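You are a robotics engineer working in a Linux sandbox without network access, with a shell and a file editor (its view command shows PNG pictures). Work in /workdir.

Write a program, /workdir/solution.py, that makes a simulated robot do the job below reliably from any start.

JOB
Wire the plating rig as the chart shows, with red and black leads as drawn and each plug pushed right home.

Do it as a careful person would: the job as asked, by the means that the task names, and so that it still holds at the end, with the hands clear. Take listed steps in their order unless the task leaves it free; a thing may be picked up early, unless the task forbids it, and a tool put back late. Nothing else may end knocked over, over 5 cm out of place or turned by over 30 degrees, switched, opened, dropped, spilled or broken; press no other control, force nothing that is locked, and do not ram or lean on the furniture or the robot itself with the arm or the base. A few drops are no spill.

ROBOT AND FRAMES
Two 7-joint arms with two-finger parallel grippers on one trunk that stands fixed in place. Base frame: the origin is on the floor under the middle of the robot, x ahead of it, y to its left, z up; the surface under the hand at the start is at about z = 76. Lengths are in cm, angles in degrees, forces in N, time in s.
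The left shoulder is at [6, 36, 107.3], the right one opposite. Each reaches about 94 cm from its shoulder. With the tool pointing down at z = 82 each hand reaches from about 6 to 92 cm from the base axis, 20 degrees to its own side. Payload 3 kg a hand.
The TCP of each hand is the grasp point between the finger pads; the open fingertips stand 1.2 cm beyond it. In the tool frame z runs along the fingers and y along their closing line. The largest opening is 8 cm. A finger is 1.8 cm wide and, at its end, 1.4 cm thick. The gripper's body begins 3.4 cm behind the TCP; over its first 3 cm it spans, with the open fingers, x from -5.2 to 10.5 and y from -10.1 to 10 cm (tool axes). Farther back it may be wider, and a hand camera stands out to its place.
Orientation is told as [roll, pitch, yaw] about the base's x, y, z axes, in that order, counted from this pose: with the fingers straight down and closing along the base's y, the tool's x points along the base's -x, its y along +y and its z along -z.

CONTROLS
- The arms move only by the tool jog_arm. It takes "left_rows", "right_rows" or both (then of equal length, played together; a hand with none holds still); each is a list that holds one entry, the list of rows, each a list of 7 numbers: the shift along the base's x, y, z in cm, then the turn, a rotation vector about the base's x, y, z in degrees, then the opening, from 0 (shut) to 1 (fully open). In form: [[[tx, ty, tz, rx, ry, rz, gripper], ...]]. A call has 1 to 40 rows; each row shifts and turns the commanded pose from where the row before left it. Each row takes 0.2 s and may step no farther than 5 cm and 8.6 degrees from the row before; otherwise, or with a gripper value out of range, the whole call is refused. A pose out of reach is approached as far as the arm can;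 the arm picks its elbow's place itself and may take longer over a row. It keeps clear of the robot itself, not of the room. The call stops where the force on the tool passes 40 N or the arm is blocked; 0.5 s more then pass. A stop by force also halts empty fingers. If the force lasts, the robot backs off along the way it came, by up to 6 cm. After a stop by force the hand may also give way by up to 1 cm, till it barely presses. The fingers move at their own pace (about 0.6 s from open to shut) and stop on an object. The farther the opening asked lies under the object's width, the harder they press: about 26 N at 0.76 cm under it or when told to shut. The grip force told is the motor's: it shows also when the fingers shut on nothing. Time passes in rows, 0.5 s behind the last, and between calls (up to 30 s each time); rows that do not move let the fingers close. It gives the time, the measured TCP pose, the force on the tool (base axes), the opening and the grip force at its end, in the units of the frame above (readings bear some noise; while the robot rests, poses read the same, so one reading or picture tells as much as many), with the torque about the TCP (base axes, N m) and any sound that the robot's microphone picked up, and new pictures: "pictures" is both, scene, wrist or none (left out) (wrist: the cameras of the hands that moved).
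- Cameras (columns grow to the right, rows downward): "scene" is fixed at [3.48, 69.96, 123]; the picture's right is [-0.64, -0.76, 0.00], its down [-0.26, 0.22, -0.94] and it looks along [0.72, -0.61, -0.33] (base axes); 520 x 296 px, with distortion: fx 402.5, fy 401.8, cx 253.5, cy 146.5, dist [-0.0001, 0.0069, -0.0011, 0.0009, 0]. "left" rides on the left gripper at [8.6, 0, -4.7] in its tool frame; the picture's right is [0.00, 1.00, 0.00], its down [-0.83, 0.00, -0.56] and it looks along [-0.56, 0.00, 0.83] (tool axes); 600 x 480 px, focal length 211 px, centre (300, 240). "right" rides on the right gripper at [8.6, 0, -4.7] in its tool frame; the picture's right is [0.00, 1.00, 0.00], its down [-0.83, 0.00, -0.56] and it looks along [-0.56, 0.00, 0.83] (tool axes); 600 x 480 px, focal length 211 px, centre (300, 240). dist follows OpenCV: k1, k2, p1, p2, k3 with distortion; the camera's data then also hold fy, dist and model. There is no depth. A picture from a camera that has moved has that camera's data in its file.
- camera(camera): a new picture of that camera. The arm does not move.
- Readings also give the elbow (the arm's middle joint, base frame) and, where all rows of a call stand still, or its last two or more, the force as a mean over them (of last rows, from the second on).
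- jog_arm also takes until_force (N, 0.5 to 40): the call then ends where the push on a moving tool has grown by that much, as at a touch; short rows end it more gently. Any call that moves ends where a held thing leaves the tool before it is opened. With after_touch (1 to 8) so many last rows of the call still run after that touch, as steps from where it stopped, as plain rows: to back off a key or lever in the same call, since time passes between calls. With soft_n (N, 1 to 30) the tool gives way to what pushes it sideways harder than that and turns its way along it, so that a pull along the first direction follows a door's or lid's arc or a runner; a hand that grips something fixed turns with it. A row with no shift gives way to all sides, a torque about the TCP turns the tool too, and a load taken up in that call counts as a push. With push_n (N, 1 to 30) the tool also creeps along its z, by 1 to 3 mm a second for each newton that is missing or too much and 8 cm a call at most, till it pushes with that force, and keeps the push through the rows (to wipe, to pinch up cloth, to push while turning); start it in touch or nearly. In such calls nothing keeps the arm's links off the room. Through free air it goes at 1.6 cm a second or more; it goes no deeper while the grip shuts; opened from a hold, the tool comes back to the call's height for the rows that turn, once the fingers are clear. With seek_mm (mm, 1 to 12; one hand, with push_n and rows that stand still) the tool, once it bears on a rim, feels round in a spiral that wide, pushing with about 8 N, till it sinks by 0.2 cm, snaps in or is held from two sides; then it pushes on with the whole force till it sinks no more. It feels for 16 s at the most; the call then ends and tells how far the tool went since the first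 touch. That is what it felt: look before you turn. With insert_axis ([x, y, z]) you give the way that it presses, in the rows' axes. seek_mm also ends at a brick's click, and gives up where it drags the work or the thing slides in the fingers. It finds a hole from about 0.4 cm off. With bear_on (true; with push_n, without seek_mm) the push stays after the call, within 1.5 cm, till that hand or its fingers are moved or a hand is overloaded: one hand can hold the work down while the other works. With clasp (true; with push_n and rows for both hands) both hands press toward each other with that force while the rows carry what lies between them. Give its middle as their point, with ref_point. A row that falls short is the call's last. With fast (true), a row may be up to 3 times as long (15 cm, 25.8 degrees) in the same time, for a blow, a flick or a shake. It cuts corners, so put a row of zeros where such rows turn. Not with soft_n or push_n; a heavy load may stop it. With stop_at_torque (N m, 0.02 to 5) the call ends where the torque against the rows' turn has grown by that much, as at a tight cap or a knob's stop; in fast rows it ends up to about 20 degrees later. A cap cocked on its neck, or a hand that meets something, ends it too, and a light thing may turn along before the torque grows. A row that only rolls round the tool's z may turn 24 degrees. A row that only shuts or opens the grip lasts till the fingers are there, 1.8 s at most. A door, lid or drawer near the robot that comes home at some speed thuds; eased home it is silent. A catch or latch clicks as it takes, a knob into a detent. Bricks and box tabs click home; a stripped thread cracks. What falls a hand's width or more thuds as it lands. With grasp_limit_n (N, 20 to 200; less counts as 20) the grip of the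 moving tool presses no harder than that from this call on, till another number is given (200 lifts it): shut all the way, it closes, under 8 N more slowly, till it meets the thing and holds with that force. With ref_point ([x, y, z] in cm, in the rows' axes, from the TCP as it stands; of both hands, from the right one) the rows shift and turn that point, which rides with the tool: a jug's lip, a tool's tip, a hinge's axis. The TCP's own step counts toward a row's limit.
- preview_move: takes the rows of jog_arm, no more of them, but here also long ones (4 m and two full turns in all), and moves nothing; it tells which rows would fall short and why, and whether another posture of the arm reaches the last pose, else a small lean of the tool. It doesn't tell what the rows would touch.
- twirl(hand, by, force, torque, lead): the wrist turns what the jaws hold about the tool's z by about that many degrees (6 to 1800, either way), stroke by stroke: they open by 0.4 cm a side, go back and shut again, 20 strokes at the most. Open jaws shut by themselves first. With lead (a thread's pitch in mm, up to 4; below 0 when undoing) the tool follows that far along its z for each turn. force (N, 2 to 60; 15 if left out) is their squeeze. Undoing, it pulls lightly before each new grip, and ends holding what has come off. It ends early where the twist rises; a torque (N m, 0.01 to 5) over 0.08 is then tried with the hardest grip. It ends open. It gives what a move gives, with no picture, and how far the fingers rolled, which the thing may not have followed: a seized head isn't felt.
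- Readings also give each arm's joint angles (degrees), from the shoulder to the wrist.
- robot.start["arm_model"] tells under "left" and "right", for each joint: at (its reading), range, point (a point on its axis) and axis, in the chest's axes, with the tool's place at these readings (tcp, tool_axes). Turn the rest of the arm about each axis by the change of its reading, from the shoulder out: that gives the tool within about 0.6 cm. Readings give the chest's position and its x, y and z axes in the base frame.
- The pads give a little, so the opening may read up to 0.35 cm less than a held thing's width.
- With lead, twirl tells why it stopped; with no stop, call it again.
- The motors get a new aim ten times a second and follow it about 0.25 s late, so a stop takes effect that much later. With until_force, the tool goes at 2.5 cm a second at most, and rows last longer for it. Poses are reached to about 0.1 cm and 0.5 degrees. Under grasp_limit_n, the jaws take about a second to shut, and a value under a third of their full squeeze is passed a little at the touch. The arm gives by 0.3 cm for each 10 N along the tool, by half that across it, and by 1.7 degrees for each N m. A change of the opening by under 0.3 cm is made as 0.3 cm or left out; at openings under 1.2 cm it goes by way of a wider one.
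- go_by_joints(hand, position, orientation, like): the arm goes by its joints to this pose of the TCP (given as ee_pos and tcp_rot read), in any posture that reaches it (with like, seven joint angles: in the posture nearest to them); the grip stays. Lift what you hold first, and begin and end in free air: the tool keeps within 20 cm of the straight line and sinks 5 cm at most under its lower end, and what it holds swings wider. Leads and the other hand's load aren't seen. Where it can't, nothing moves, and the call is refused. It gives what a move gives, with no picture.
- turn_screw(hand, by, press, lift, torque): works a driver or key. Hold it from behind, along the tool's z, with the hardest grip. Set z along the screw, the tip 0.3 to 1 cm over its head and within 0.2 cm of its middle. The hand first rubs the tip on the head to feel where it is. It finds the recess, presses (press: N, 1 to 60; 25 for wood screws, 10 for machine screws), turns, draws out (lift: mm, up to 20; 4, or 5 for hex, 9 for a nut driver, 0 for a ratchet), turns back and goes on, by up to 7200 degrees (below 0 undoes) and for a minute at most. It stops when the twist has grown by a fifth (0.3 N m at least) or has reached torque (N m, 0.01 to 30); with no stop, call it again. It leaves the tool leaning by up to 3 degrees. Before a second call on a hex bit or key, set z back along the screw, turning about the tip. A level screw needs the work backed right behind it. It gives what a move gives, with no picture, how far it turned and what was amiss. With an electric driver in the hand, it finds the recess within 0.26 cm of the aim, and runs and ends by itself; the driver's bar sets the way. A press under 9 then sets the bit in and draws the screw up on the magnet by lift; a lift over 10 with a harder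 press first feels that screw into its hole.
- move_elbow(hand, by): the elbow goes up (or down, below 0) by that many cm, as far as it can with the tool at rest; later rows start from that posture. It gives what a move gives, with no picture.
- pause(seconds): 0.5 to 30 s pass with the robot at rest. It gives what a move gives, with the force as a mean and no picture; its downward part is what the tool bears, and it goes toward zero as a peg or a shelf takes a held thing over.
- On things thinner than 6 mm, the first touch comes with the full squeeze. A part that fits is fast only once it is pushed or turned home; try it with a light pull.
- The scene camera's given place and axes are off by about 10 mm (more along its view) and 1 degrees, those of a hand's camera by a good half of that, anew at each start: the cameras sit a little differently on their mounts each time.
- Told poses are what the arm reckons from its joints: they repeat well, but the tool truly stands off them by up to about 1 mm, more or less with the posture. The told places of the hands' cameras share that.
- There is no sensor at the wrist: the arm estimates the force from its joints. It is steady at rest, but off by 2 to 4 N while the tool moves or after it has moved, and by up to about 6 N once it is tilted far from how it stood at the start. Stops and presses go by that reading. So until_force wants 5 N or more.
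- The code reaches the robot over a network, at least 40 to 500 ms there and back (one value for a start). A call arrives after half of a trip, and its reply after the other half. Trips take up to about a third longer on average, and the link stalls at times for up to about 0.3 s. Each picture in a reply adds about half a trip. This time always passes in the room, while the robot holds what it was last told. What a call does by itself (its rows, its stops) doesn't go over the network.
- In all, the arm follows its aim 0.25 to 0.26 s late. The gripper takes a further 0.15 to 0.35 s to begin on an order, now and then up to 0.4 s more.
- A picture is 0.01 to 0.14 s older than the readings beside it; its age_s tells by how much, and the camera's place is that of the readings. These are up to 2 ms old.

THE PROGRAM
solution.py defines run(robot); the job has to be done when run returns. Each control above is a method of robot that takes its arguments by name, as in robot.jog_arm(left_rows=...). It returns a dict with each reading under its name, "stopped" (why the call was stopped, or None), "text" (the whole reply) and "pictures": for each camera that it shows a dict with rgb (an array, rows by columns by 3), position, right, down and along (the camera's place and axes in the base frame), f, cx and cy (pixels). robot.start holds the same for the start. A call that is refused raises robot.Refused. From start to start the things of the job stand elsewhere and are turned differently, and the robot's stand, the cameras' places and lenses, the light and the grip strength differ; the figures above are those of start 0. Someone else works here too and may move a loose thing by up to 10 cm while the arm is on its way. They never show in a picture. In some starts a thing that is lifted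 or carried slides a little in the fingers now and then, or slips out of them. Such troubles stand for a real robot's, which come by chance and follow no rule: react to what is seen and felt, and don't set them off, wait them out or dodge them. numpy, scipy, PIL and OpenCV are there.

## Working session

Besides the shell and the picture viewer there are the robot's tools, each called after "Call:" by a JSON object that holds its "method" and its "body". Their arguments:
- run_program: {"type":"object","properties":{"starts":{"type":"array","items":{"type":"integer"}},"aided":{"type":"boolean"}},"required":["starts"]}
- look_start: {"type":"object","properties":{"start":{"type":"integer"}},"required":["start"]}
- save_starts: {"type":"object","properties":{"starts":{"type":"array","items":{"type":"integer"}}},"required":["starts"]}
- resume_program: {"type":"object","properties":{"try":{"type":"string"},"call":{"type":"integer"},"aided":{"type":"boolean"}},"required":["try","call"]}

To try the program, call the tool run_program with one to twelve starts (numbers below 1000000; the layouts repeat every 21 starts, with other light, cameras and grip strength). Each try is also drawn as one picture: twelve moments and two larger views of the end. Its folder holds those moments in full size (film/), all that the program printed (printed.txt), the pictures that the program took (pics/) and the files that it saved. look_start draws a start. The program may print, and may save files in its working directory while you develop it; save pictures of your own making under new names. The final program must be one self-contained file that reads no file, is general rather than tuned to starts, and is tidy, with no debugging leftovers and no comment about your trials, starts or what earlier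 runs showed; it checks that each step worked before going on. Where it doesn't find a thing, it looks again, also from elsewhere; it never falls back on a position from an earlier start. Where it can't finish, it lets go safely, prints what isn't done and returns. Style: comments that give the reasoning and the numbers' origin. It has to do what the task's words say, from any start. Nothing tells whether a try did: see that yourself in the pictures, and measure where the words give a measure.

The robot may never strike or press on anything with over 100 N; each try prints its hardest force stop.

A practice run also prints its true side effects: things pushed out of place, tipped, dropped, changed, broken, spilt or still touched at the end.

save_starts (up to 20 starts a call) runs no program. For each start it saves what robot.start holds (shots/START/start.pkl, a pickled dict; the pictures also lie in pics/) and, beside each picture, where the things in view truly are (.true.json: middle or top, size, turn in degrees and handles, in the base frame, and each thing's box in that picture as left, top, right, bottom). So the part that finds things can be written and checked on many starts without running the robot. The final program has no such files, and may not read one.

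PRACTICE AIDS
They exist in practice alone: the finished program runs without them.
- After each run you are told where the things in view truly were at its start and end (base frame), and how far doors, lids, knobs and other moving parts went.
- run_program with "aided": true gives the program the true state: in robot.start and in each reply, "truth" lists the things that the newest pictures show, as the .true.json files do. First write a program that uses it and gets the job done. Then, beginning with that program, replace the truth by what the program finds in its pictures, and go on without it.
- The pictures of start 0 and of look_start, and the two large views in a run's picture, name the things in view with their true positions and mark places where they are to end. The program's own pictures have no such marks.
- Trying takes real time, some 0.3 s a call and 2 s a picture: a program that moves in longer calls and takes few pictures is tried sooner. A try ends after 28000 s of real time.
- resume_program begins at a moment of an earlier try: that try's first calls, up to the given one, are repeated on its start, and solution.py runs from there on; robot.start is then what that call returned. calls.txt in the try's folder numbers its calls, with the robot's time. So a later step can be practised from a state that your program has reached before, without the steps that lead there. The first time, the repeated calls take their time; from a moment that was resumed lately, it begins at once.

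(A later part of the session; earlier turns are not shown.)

Call:
{"method": "run_program", "body": {"starts": [7035,7036,7037,7038,7039,7040,7041,7042,7043,7044,7047]}}

```text
start 7035: the program ran to its end; ended at 967 s after 496 calls; force stops 0; side effects: none; picture: runs/043_start7035/film.png
truly, at the start (base frame, cm): red lead middle [62.9, -3.0, 76.3]; red plug middle [63.1, 17.2, 76.6], turned 179.0 degrees; red plug middle [62.8, -23.2, 76.6], turned 0.0 degrees; black lead middle [67.1, 8.1, 76.3]; black plug middle [68.5, 28.3, 76.6], turned 168.0 degrees; black plug middle [65.8, -12.0, 76.6], turned 4.0 degrees; red lead middle [67.9, -2.6, 76.3]; red plug middle [68.8, 17.5, 76.6], turned 177.0 degrees; red plug middle [67.3, -22.8, 76.6], turned -1.0 degrees; black lead middle [72.6, 6.8, 76.3]; black plug middle [72.9, 27.0, 76.6], turned -2.0 degrees; black plug middle [72.3, -13.4, 76.6], turned 178.0 degrees; red lead middle [71.9, -0.9, 76.6]; red plug middle [76.6, 18.7, 76.6], turned 165.0 degrees; red plug middle [70.5, -20.9, 76.6], turned 3.0 degrees; plating rig middle [82.8, 3.0, 81.1], turned -90.0 degrees
truly, at the end (base frame, cm): red lead middle [67.3, 21.0, 77.9]; red plug middle [78.3, 18.1, 79.8], turned 95.0 degrees; black lead middle [68.4, 4.5, 78.1]; black plug middle [78.4, 13.5, 79.8], turned 94.0 degrees; black plug middle [78.7, -3.9, 79.8], turned -87.0 degrees; red lead middle [69.2, 17.8, 78.3]; red plug middle [78.5, 6.3, 79.8], turned 90.0 degrees; black lead middle [68.3, -15.1, 77.9]; black plug middle [78.8, -8.5, 79.8], turned -87.0 degrees; black plug middle [79.1, -21.3, 79.8], turned -94.0 degrees; red lead middle [68.7, -7.8, 78.1]; red plug middle [78.6, 1.7, 79.8], turned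 87.0 degrees; red plug middle [79.0, -16.7, 79.8], turned 93.0 degrees
truly, parts that move: caliper jaw slides from 0 (shut) to 130 (open) mm: -0 at the start, -0 to -0 on the way, -0 at the end; right wing nut turns from 0 (shut) to 1440 (open) degrees: -0 at the start, -0 to -0 on the way, -0 at the end
a black plug is home in TANK CATHODE
a black plug is home in RHEOSTAT IN
a red plug is home in TANK ANODE
a red plug is home in AMMETER OUT
a black plug is home in RHEOSTAT OUT
a black plug is home in POWER SUPPLY MINUS
a red plug is home in AMMETER IN
a red plug is home in SWITCH BOX OUT
a red plug is home in POWER SUPPLY PLUS
a red plug is home in SWITCH BOX IN
done: all five leads are plugged in as the chart shows

start 7036: the program ran to its end; ended at 962 s after 472 calls; force stops 0; side effects: none; picture: runs/043_start7036/film.png
truly, at the start (base frame, cm): red lead middle [62.0, -1.3, 76.3]; red plug middle [62.1, 18.9, 76.6], turned 179.0 degrees; red plug middle [61.9, -21.5, 76.6], turned 0.0 degrees; black lead middle [64.1, 16.6, 76.3]; black plug middle [63.0, 36.8, 76.6], turned 180.0 degrees; black plug middle [65.2, -3.6, 76.6], turned 6.0 degrees; red lead middle [67.2, 2.5, 76.3]; red plug middle [67.5, 22.6, 76.6], turned 179.0 degrees; red plug middle [67.2, -17.8, 76.6], turned 0.0 degrees; black lead middle [75.6, 13.3, 76.3]; black plug middle [75.4, 33.5, 76.6], turned 177.0 degrees; black plug middle [75.7, -6.9, 76.6], turned 4.0 degrees; red lead middle [74.2, -0.9, 76.3]; red plug middle [73.7, 19.3, 76.6], turned -179.0 degrees; red plug middle [74.9, -21.0, 76.6], turned 2.0 degrees; caliper jaw middle [86.1, -34.3, 77.0], slid to -0.0 (shut 0.0, open 13.0)
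truly, at the end (base frame, cm): red lead middle [67.1, 21.4, 78.0]; red plug middle [78.0, 25.2, 79.8], turned -88.0 degrees; red plug middle [78.0, 18.3, 79.8], turned 94.0 degrees; black lead middle [67.2, -14.8, 77.9]; black plug middle [77.9, -8.3, 79.8], turned -88.0 degrees; black plug middle [77.8, -21.1, 79.8], turned 92.0 degrees; red lead middle [68.8, 17.9, 78.0]; red plug middle [78.0, 29.8, 79.8], turned -90.0 degrees; red plug middle [77.9, 6.5, 79.8], turned -91.0 degrees; black lead middle [67.8, 5.0, 77.8]; black plug middle [78.0, 13.7, 79.8], turned 60.0 degrees; black plug middle [77.9, -3.7, 79.8], turned 90.0 degrees; red lead middle [67.8, -7.4, 77.9]; red plug middle [77.9, 1.9, 79.8], turned -89.0 degrees; red plug middle [77.7, -16.5, 79.8], turned -93.0 degrees
truly, parts that move: caliper jaw slides from 0 (shut) to 130 (open) mm: -0 at the start, -0 to -0 on the way, -0 at the end
a red plug is home in TANK ANODE
a red plug is home in AMMETER OUT
a black plug is home in TANK CATHODE
a black plug is home in RHEOSTAT IN
a black plug is home in RHEOSTAT OUT
a black plug is home in POWER SUPPLY MINUS
a red plug is home in AMMETER IN
a red plug is home in SWITCH BOX OUT
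a red plug is home in POWER SUPPLY PLUS
a red plug is home in SWITCH BOX IN
done: all five leads are plugged in as the chart shows

start 7037: the program ran to its end; ended at 919 s after 467 calls; force stops 0; side effects: none; picture: runs/043_start7037/film.png
truly, at the start (base frame, cm): red lead middle [62.7, -3.2, 76.3]; red plug middle [61.6, 17.0, 76.6], turned -177.0 degrees; red plug middle [63.9, -23.3, 76.6], turned 4.0 degrees; black lead middle [67.5, 10.1, 76.3]; black plug middle [68.1, 30.3, 76.6], turned 127.0 degrees; black plug middle [66.9, -10.1, 76.6], turned 38.0 degrees; red lead middle [68.8, -2.0, 76.3]; red plug middle [70.7, 18.1, 76.6], turned -12.0 degrees; red plug middle [68.5, -22.2, 76.6], turned 180.0 degrees; black lead middle [72.8, 8.0, 76.3]; black plug middle [73.7, 28.2, 76.6], turned 168.0 degrees; black plug middle [72.0, -12.1, 76.6], turned 10.0 degrees; red lead middle [75.6, -2.4, 76.3]; red plug middle [75.5, 17.8, 76.6], turned 180.0 degrees; red plug middle [75.8, -22.6, 76.6], turned 1.0 degrees; plating rig middle [82.8, 3.0, 81.1], turned -90.0 degrees
truly, at the end (base frame, cm): red lead middle [66.9, 21.4, 77.9]; red plug middle [77.8, 25.2, 79.8], turned -87.0 degrees; red plug middle [77.8, 18.3, 79.8], turned 95.0 degrees; black lead middle [67.6, 4.8, 77.9]; black plug middle [77.8, 13.7, 79.8], turned -90.0 degrees; black plug middle [77.8, -3.7, 79.8], turned -92.0 degrees; red lead middle [68.6, 18.0, 78.1]; red plug middle [77.8, 29.8, 79.8], turned -89.0 degrees; red plug middle [77.8, 6.5, 79.8], turned -102.0 degrees; black lead middle [67.0, -15.0, 78.1]; black plug middle [77.8, -8.3, 79.8], turned -90.0 degrees; black plug middle [77.8, -21.1, 79.8], turned -90.0 degrees; red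 lead middle [67.7, -7.4, 77.8]; red plug middle [77.8, 1.9, 79.8], turned -89.0 degrees; red plug middle [77.7, -16.5, 79.8], turned -93.0 degrees
truly, parts that move: caliper jaw slides from 0 (shut) to 130 (open) mm: -0 at the start, -0 to -0 on the way, -0 at the end; right wing nut turns from 0 (shut) to 1440 (open) degrees: -0 at the start, -0 to -0 on the way, -0 at the end; left wing nut turns from 0 (shut) to 1440 (open) degrees: -0 at the start, -0 to -0 on the way, -0 at the end; washer on the stud slides from 0 (shut) to 7 (open) mm: 0 at the start, 0 to 0 on the way, 0 at the end; bronze bushing slides from 0 (shut) to 18 (open) mm: 0 at the start, 0 to 0 on the way, 0 at the end
a red plug is home in TANK ANODE
a red plug is home in AMMETER OUT
a black plug is home in TANK CATHODE
a black plug is home in RHEOSTAT IN
a black plug is home in RHEOSTAT OUT
a black plug is home in POWER SUPPLY MINUS
a red plug is home in AMMETER IN
a red plug is home in SWITCH BOX OUT
a red plug is home in POWER SUPPLY PLUS
a red plug is home in SWITCH BOX IN
done: all five leads are plugged in as the chart shows

start 7038: the program ran to its end; ended at 995 s after 448 calls; force stops 0; side effects: none; picture: runs/043_start7038/film.png
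truly, at the start (base frame, cm): red lead middle [61.9, 3.6, 76.3]; red plug middle [61.6, 23.8, 76.6], turned -179.0 degrees; red plug middle [62.4, -16.6, 76.6], turned 2.0 degrees; black lead middle [64.8, 12.3, 76.3]; black plug middle [64.1, 32.5, 76.6], turned 177.0 degrees; black plug middle [65.4, -7.8, 76.6], turned 6.0 degrees; red lead middle [68.9, 4.0, 76.3]; red plug middle [69.0, 24.2, 76.6], turned 179.0 degrees; red plug middle [69.0, -16.2, 76.6], turned 0.0 degrees; black lead middle [70.8, 15.7, 76.3]; black plug middle [70.9, 35.9, 76.6], turned 175.0 degrees; black plug middle [70.6, -4.5, 76.6], turned 4.0 degrees; red lead middle [75.0, 6.3, 76.3]; red plug middle [75.2, 26.5, 76.6], turned 179.0 degrees; red plug middle [74.9, -13.9, 76.6], turned 0.0 degrees; caliper jaw middle [86.1, -29.3, 77.0], slid to -0.0 (shut 0.0, open 13.0)
truly, at the end (base frame, cm): red lead middle [67.0, 26.3, 77.9]; red plug middle [77.8, 30.1, 79.8], turned -84.0 degrees; red plug middle [77.8, 23.2, 79.8], turned 97.0 degrees; black lead middle [67.7, 9.7, 77.9]; black plug middle [77.8, 18.6, 79.8], turned -89.0 degrees; black plug middle [77.9, 1.2, 79.8], turned -97.0 degrees; red lead middle [68.6, 22.9, 78.1]; red plug middle [77.8, 34.7, 79.8], turned -89.0 degrees; red plug middle [77.9, 11.5, 79.8], turned -97.0 degrees; black lead middle [67.3, -9.8, 78.0]; black plug middle [77.9, -3.3, 79.8], turned -88.0 degrees; black plug middle [78.0, -16.2, 79.8], turned 96.0 degrees; red lead middle [67.8, -2.5, 77.8]; red plug middle [77.9, 6.8, 79.8], turned -89.0 degrees; red plug middle [77.8, -11.6, 79.8], turned -93.0 degrees
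truly, parts that move: caliper jaw slides from 0 (shut) to 130 (open) mm: -0 at the start, -0 to -0 on the way, -0 at the end
a red plug is home in TANK ANODE
a red plug is home in AMMETER OUT
a black plug is home in TANK CATHODE
a black plug is home in RHEOSTAT IN
a black plug is home in RHEOSTAT OUT
a black plug is home in POWER SUPPLY MINUS
a red plug is home in AMMETER IN
a red plug is home in SWITCH BOX OUT
a red plug is home in POWER SUPPLY PLUS
a red plug is home in SWITCH BOX IN
done: all five leads are plugged in as the chart shows

start 7039: the program ran to its end; ended at 1113 s after 513 calls; force stops 0; side effects: none; picture: runs/043_start7039/film.png
truly, at the start (base frame, cm): red lead middle [61.8, -8.7, 76.3]; red plug middle [61.8, 11.5, 76.6], turned 180.0 degrees; red plug middle [62.0, -28.9, 76.6], turned 1.0 degrees; black lead middle [67.3, -2.2, 76.3]; black plug middle [68.1, 18.0, 76.6], turned 178.0 degrees; black plug middle [66.9, -22.4, 76.6], turned -1.0 degrees; red lead middle [70.0, -19.5, 76.3]; red plug middle [68.5, 0.6, 76.6], turned -178.0 degrees; red plug middle [71.9, -39.6, 76.6], turned 6.0 degrees; black lead middle [73.0, -3.6, 76.3]; black plug middle [73.4, 16.6, 76.6], turned 175.0 degrees; black plug middle [72.6, -23.8, 76.6], turned 3.0 degrees; red lead middle [75.8, -15.0, 76.3]; red plug middle [76.2, 5.2, 76.6], turned 178.0 degrees; red plug middle [75.5, -35.2, 76.6], turned -1.0 degrees; wiring chart middle [93.9, 19.9, 89.6], turned -92.0 degrees
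truly, at the end (base frame, cm): red lead middle [66.9, 11.2, 78.0]; red plug middle [77.8, 15.2, 79.8], turned -90.0 degrees; red plug middle [77.8, 8.3, 79.8], turned -90.0 degrees; black lead middle [67.5, -5.4, 78.0]; black plug middle [77.8, 3.7, 79.8], turned -90.0 degrees; black plug middle [77.8, -13.7, 79.8], turned -90.0 degrees; red lead middle [68.6, 8.2, 78.4]; red plug middle [77.8, 19.8, 79.8], turned -90.0 degrees; red plug middle [77.8, -3.5, 79.8], turned -90.0 degrees; black lead middle [67.2, -24.8, 77.9]; black plug middle [77.8, -18.3, 79.8], turned -89.0 degrees; black plug middle [77.8, -31.1, 79.8], turned 92.0 degrees; red lead middle [67.7, -17.4, 77.8]; red plug middle [77.8, -8.1, 79.8], turned -89.0 degrees; red plug middle [77.8, -26.5, 79.8], turned -93.0 degrees
truly, parts that move: caliper jaw slides from 0 (shut) to 130 (open) mm: -0 at the start, -0 to -0 on the way, -0 at the end
a red plug is home in TANK ANODE
a red plug is home in AMMETER OUT
a black plug is home in TANK CATHODE
a black plug is home in RHEOSTAT IN
a black plug is home in RHEOSTAT OUT
a black plug is home in POWER SUPPLY MINUS
a red plug is home in AMMETER IN
a red plug is home in SWITCH BOX OUT
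a red plug is home in POWER SUPPLY PLUS
a red plug is home in SWITCH BOX IN
done: all five leads are plugged in as the chart shows

start 7040: the program ran to its end; ended at 1039 s after 471 calls; force stops 0; side effects: none; picture: runs/043_start7040/film.png
truly, at the start (base frame, cm): red lead middle [64.7, -15.8, 76.3]; red plug middle [64.2, 4.4, 76.6], turned -179.0 degrees; red plug middle [65.3, -35.9, 76.6], turned 2.0 degrees; black lead middle [66.4, 0.1, 76.3]; black plug middle [66.6, 20.3, 76.6], turned 176.0 degrees; black plug middle [66.2, -20.1, 76.6], turned 2.0 degrees; red lead middle [68.2, -7.8, 76.3]; red plug middle [68.4, 12.4, 76.6], turned 179.0 degrees; red plug middle [68.2, -28.0, 76.6], turned 0.0 degrees; black lead middle [73.2, -0.4, 76.3]; black plug middle [74.5, 19.8, 76.6], turned -3.0 degrees; black plug middle [71.9, -20.5, 76.6], turned 176.0 degrees; red lead middle [73.3, -15.0, 76.3]; red plug middle [74.5, 5.2, 76.6], turned 175.0 degrees; red plug middle [72.3, -35.2, 76.6], turned -2.0 degrees
truly, at the end (base frame, cm): red lead middle [67.0, 11.0, 77.9]; red plug middle [77.8, 15.1, 79.8], turned -83.0 degrees; red plug middle [77.9, 8.2, 79.8], turned 91.0 degrees; black lead middle [67.9, -5.3, 77.9]; black plug middle [78.0, 3.6, 79.8], turned 90.0 degrees; black plug middle [78.1, -13.8, 79.8], turned 91.0 degrees; red lead middle [68.9, 8.0, 78.1]; red plug middle [77.8, 19.7, 79.8], turned 93.0 degrees; red plug middle [78.0, -3.6, 79.8], turned -88.0 degrees; black lead middle [67.6, -25.3, 78.0]; black plug middle [78.2, -18.4, 79.8], turned -89.0 degrees; black plug middle [78.3, -31.2, 79.8], turned -90.0 degrees; red lead middle [68.1, -17.6, 77.8]; red plug middle [78.1, -8.2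, 79.8], turned -88.0 degrees; red plug middle [78.3, -26.6, 79.8], turned 94.0 degrees
truly, parts that move: caliper jaw slides from 0 (shut) to 130 (open) mm: -0 at the start, -0 to -0 on the way, -0 at the end; right wing nut turns from 0 (shut) to 1440 (open) degrees: -0 at the start, -0 to -0 on the way, -0 at the end
a red plug is home in TANK ANODE
a red plug is home in AMMETER OUT
a black plug is home in TANK CATHODE
a black plug is home in RHEOSTAT IN
a black plug is home in RHEOSTAT OUT
a black plug is home in POWER SUPPLY MINUS
a red plug is home in AMMETER IN
a red plug is home in SWITCH BOX OUT
a red plug is home in POWER SUPPLY PLUS
a red plug is home in SWITCH BOX IN
done: all five leads are plugged in as the chart shows

start 7041: the program ran to its end; ended at 915 s after 425 calls; force stops 0; side effects: none; picture: runs/043_start7041/film.png
truly, at the start (base frame, cm): red lead middle [63.1, -7.7, 76.3]; red plug middle [63.1, 12.5, 76.6], turned 180.0 degrees; red plug middle [63.2, -27.9, 76.6], turned 1.0 degrees; black lead middle [64.9, 3.8, 76.3]; black plug middle [64.1, 24.0, 76.6], turned 175.0 degrees; black plug middle [65.7, -16.4, 76.6], turned 11.0 degrees; red lead middle [68.2, -7.0, 76.3]; red plug middle [69.2, 13.2, 76.6], turned 177.0 degrees; red plug middle [67.3, -27.2, 76.6], turned -2.0 degrees; black lead middle [71.6, 3.1, 76.3]; black plug middle [71.0, 23.3, 76.6], turned 2.0 degrees; black plug middle [72.1, -17.1, 76.6], turned -179.0 degrees; red lead middle [73.5, -5.0, 76.3]; red plug middle [74.4, 15.2, 76.6], turned 177.0 degrees; red plug middle [72.7, -25.2, 76.6], turned -2.0 degrees; wiring chart middle [94.0, 24.3, 89.6], turned -91.0 degrees
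truly, at the end (base frame, cm): red lead middle [66.9, 16.1, 77.9]; red plug middle [77.7, 20.2, 79.8], turned -88.0 degrees; red plug middle [77.7, 13.3, 79.8], turned -96.0 degrees; black lead middle [67.6, -0.2, 77.9]; black plug middle [77.7, 8.7, 79.8], turned -89.0 degrees; black plug middle [77.8, -8.7, 79.8], turned -92.0 degrees; red lead middle [68.6, 12.9, 78.0]; red plug middle [77.8, 1.5, 79.8], turned -93.0 degrees; black lead middle [67.1, -19.9, 77.9]; black plug middle [77.7, -13.3, 79.8], turned -88.0 degrees; black plug middle [77.8, -26.1, 79.8], turned 94.0 degrees; red lead middle [67.7, -12.5, 77.8]; red plug middle [77.8, -3.1, 79.8], turned -89.0 degrees; red plug middle [77.7, -21.5, 79.8], turned -92.0 degrees
truly, parts that move: caliper jaw slides from 0 (shut) to 130 (open) mm: -0 at the start, -0 to -0 on the way, -0 at the end
a red plug is home in TANK ANODE
a red plug is home in AMMETER OUT
a black plug is home in TANK CATHODE
a black plug is home in RHEOSTAT IN
a black plug is home in RHEOSTAT OUT
a black plug is home in POWER SUPPLY MINUS
a red plug is home in AMMETER IN
a red plug is home in SWITCH BOX OUT
a red plug is home in POWER SUPPLY PLUS
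a red plug is home in SWITCH BOX IN
done: all five leads are plugged in as the chart shows

start 7042: the program ran to its end; ended at 910 s after 445 calls; force stops 0; side effects: none; picture: runs/043_start7042/film.png
truly, at the start (base frame, cm): red lead middle [61.8, -7.6, 76.3]; red plug middle [61.9, 12.6, 76.6], turned 179.0 degrees; red plug middle [61.9, -27.8, 76.6], turned 0.0 degrees; black lead middle [65.7, 1.6, 76.3]; black plug middle [66.7, 21.7, 76.6], turned 173.0 degrees; black plug middle [64.7, -18.6, 76.6], turned 1.0 degrees; red lead middle [66.9, -10.1, 76.3]; red plug middle [67.8, 10.1, 76.6], turned 177.0 degrees; red plug middle [66.2, -30.3, 76.6], turned -2.0 degrees; black lead middle [70.3, 9.4, 76.3]; black plug middle [70.0, 29.6, 76.6], turned 177.0 degrees; black plug middle [70.7, -10.8, 76.6], turned 5.0 degrees; red lead middle [74.0, 2.0, 76.3]; red plug middle [74.5, 22.2, 76.6], turned 178.0 degrees; red plug middle [73.7, -18.2, 76.6], turned -1.0 degrees; plating rig middle [82.8, -2.0, 81.1], turned -90.0 degrees
truly, at the end (base frame, cm): red lead middle [66.9, 16.3, 77.9]; red plug middle [77.7, 20.2, 79.8], turned -87.0 degrees; red plug middle [77.7, 13.3, 79.8], turned 96.0 degrees; black lead middle [67.5, -0.3, 77.9]; black plug middle [77.7, 8.7, 79.8], turned -90.0 degrees; black plug middle [77.8, -8.7, 79.8], turned -90.0 degrees; red lead middle [68.5, 12.9, 78.2]; red plug middle [77.7, 24.8, 79.8], turned -90.0 degrees; red plug middle [77.8, 1.5, 79.8], turned -92.0 degrees; black lead middle [67.1, -20.1, 78.1]; black plug middle [77.8, -13.3, 79.8], turned -90.0 degrees; black plug middle [77.8, -26.1, 79.8], turned -90.0 degrees; red lead middle [67.7, -12.5, 77.8]; red plug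 middle [77.8, -3.1, 79.8], turned -89.0 degrees; red plug middle [77.8, -21.5, 79.8], turned -93.0 degrees
truly, parts that move: caliper jaw slides from 0 (shut) to 130 (open) mm: -0 at the start, -0 to -0 on the way, -0 at the end; right wing nut turns from 0 (shut) to 1440 (open) degrees: -0 at the start, -0 to -0 on the way, -0 at the end
a red plug is home in TANK ANODE
a red plug is home in AMMETER OUT
a black plug is home in TANK CATHODE
a black plug is home in RHEOSTAT IN
a black plug is home in RHEOSTAT OUT
a black plug is home in POWER SUPPLY MINUS
a red plug is home in AMMETER IN
a red plug is home in SWITCH BOX OUT
a red plug is home in POWER SUPPLY PLUS
a red plug is home in SWITCH BOX IN
done: all five leads are plugged in as the chart shows

start 7043: the program ran to its end; ended at 1110 s after 460 calls; force stops 0; side effects: none; picture: runs/043_start7043/film.png
truly, at the start (base frame, cm): red lead middle [57.6, 2.1, 76.3]; red plug middle [57.7, 22.3, 76.6], turned 179.0 degrees; red plug middle [57.7, -18.1, 76.6], turned 0.0 degrees; black lead middle [60.9, 10.4, 76.3]; black plug middle [61.8, 30.6, 76.6], turned 173.0 degrees; black plug middle [60.1, -9.8, 76.6], turned 2.0 degrees; red lead middle [64.3, -2.3, 76.3]; red plug middle [64.3, 17.9, 76.6], turned 180.0 degrees; red plug middle [64.5, -22.5, 76.6], turned 1.0 degrees; black lead middle [65.8, 6.3, 76.3]; black plug middle [65.6, 26.5, 76.6], turned 177.0 degrees; black plug middle [66.0, -13.9, 76.6], turned 4.0 degrees; red lead middle [69.6, -5.0, 76.3]; red plug middle [70.5, 15.2, 76.6], turned 177.0 degrees; red plug middle [68.7, -25.2, 76.6], turned -2.0 degrees; caliper jaw middle [81.1, -34.3, 77.0], slid to -0.0 (shut 0.0, open 13.0)
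truly, at the end (base frame, cm): red lead middle [62.1, 20.9, 77.9]; black lead middle [62.8, -14.6, 78.0]; black plug middle [73.2, -8.4, 79.8], turned 90.0 degrees; black plug middle [73.3, -21.2, 79.8], turned 91.0 degrees; red lead middle [63.9, 17.8, 77.9]; red plug middle [73.1, 6.4, 79.8], turned 169.0 degrees; black lead middle [62.9, 4.8, 77.8]; black plug middle [73.0, 13.6, 79.8], turned -88.0 degrees; black plug middle [73.2, -3.8, 79.8], turned 103.0 degrees; red lead middle [63.2, -7.6, 77.8]; red plug middle [73.1, 1.8, 79.8], turned -88.0 degrees; red plug middle [73.3, -16.6, 79.8], turned 93.0 degrees
truly, parts that move: caliper jaw slides from 0 (shut) to 130 (open) mm: -0 at the start, -0 to -0 on the way, -0 at the end
a red plug is home in TANK ANODE
a red plug is home in AMMETER OUT
a black plug is home in TANK CATHODE
a black plug is home in RHEOSTAT IN
a black plug is home in RHEOSTAT OUT
a black plug is home in POWER SUPPLY MINUS
a red plug is home in AMMETER IN
a red plug is home in SWITCH BOX OUT
a red plug is home in POWER SUPPLY PLUS
a red plug is home in SWITCH BOX IN
done: all five leads are plugged in as the chart shows

start 7044: the program ran to its end; ended at 888 s after 440 calls; force stops 0; side effects: none; picture: runs/043_start7044/film.png
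truly, at the start (base frame, cm): red lead middle [62.2, 5.8, 76.3]; red plug middle [63.1, 26.0, 76.6], turned 177.0 degrees; red plug middle [61.6, -14.4, 76.6], turned -2.0 degrees; black lead middle [64.7, 15.6, 76.3]; black plug middle [64.9, 35.8, 76.6], turned 176.0 degrees; black plug middle [64.5, -4.6, 76.6], turned 3.0 degrees; red lead middle [69.3, 3.3, 76.3]; red plug middle [68.2, 23.5, 76.6], turned -177.0 degrees; red plug middle [70.6, -16.8, 76.6], turned 4.0 degrees; black lead middle [72.3, 13.7, 76.3]; black plug middle [73.1, 33.9, 76.6], turned 175.0 degrees; black plug middle [71.6, -6.5, 76.6], turned 1.0 degrees; red lead middle [74.7, 1.2, 76.3]; red plug middle [74.3, 21.4, 76.6], turned -179.0 degrees; red plug middle [75.3, -19.0, 76.6], turned 2.0 degrees; caliper jaw middle [86.1, -29.3, 77.0], slid to -0.0 (shut 0.0, open 13.0)
truly, at the end (base frame, cm): red lead middle [67.0, 26.3, 77.9]; red plug middle [77.8, 30.1, 79.8], turned -71.0 degrees; red plug middle [77.8, 23.2, 79.8], turned 94.0 degrees; black lead middle [67.8, 9.8, 77.9]; black plug middle [77.9, 18.6, 79.8], turned -89.0 degrees; black plug middle [78.0, 1.2, 79.8], turned 103.0 degrees; red lead middle [68.7, 22.9, 78.1]; red plug middle [77.8, 34.7, 79.8], turned -89.0 degrees; red plug middle [77.9, 11.4, 79.8], turned 108.0 degrees; black lead middle [67.5, -10.0, 78.2]; black plug middle [78.0, -3.4, 79.8], turned 90.0 degrees; black plug middle [78.1, -16.2, 79.8], turned 90.0 degrees; red lead middle [68.0, -2.6, 77.8]; red plug middle [78.0, 6.8, 79.8], turned -89.0 degrees; red plug middle [78.1, -11.6, 79.8], turned 118.0 degrees
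truly, parts that move: caliper jaw slides from 0 (shut) to 130 (open) mm: -0 at the start, -0 to -0 on the way, -0 at the end
a red plug is home in TANK ANODE
a red plug is home in AMMETER OUT
a black plug is home in TANK CATHODE
a black plug is home in RHEOSTAT IN
a black plug is home in RHEOSTAT OUT
a black plug is home in POWER SUPPLY MINUS
a red plug is home in AMMETER IN
a red plug is home in SWITCH BOX OUT
a red plug is home in POWER SUPPLY PLUS
a red plug is home in SWITCH BOX IN
done: all five leads are plugged in as the chart shows

start 7047: the program ran to its end; ended at 982 s after 451 calls; force stops 0; side effects: none; picture: runs/043_start7047/film.png
truly, at the start (base frame, cm): red lead middle [62.3, 3.2, 76.3]; red plug middle [61.8, 23.4, 76.6], turned 1.0 degrees; red plug middle [62.2, -17.0, 76.7], turned 177.0 degrees; black lead middle [66.8, 9.4, 76.4]; black plug middle [67.6, 29.6, 76.6], turned -3.0 degrees; black plug middle [65.3, -10.8, 76.6], turned 177.0 degrees; red lead middle [67.6, -1.9, 76.3]; red plug middle [68.7, 18.3, 76.6], turned 177.0 degrees; red plug middle [66.6, -22.1, 76.6], turned -2.0 degrees; black lead middle [69.7, 6.0, 76.5]; black plug middle [70.9, 25.9, 76.6], turned 1.0 degrees; black plug middle [62.2, -12.1, 77.2], turned 146.0 degrees; red lead middle [72.7, -4.4, 76.3]; red plug middle [74.1, 15.7, 76.6], turned 176.0 degrees; red plug middle [71.5, -24.6, 76.6], turned -5.0 degrees
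truly, at the end (base frame, cm): red lead middle [66.9, 21.4, 78.0]; red plug middle [77.8, 18.3, 79.8], turned 91.0 degrees; black lead middle [67.3, -14.8, 77.9]; black plug middle [77.9, -8.3, 79.8], turned 85.0 degrees; black plug middle [77.9, -21.1, 79.8], turned 92.0 degrees; red lead middle [68.6, 17.9, 78.3]; red plug middle [77.9, 6.5, 79.8], turned 93.0 degrees; black lead middle [67.6, 4.9, 78.1]; black plug middle [77.8, 13.7, 79.8], turned -90.0 degrees; black plug middle [77.9, -3.7, 79.8], turned -90.0 degrees; red lead middle [67.9, -7.6, 77.9]; red plug middle [77.9, 1.9, 79.8], turned -89.0 degrees; red plug middle [78.0, -16.5, 79.8], turned -91.0 degrees
truly, parts that move: caliper jaw slides from 0 (shut) to 130 (open) mm: -0 at the start, -0 to -0 on the way, -0 at the end
a red plug is home in TANK ANODE
a red plug is home in AMMETER OUT
a black plug is home in TANK CATHODE
a black plug is home in RHEOSTAT IN
a black plug is home in RHEOSTAT OUT
a black plug is home in POWER SUPPLY MINUS
a red plug is home in AMMETER IN
a red plug is home in SWITCH BOX OUT
a red plug is home in POWER SUPPLY PLUS
a red plug is home in SWITCH BOX IN
done: all five leads are plugged in as the chart shows
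```

```bash
cd /workdir; cmp solution.py final_v6.py && echo same; ls runs | tail -3; grep -c trouble runs/043_*/printed.txt
```

```text
same
043_start7043
043_start7044
043_start7047
runs/043_start7035/printed.txt:0
runs/043_start7036/printed.txt:0
runs/043_start7037/printed.txt:0
runs/043_start7038/printed.txt:0
runs/043_start7039/printed.txt:0
runs/043_start7040/printed.txt:0
runs/043_start7041/printed.txt:0
runs/043_start7042/printed.txt:0
runs/043_start7043/printed.txt:0
runs/043_start7044/printed.txt:0
runs/043_start7047/printed.txt:0
```

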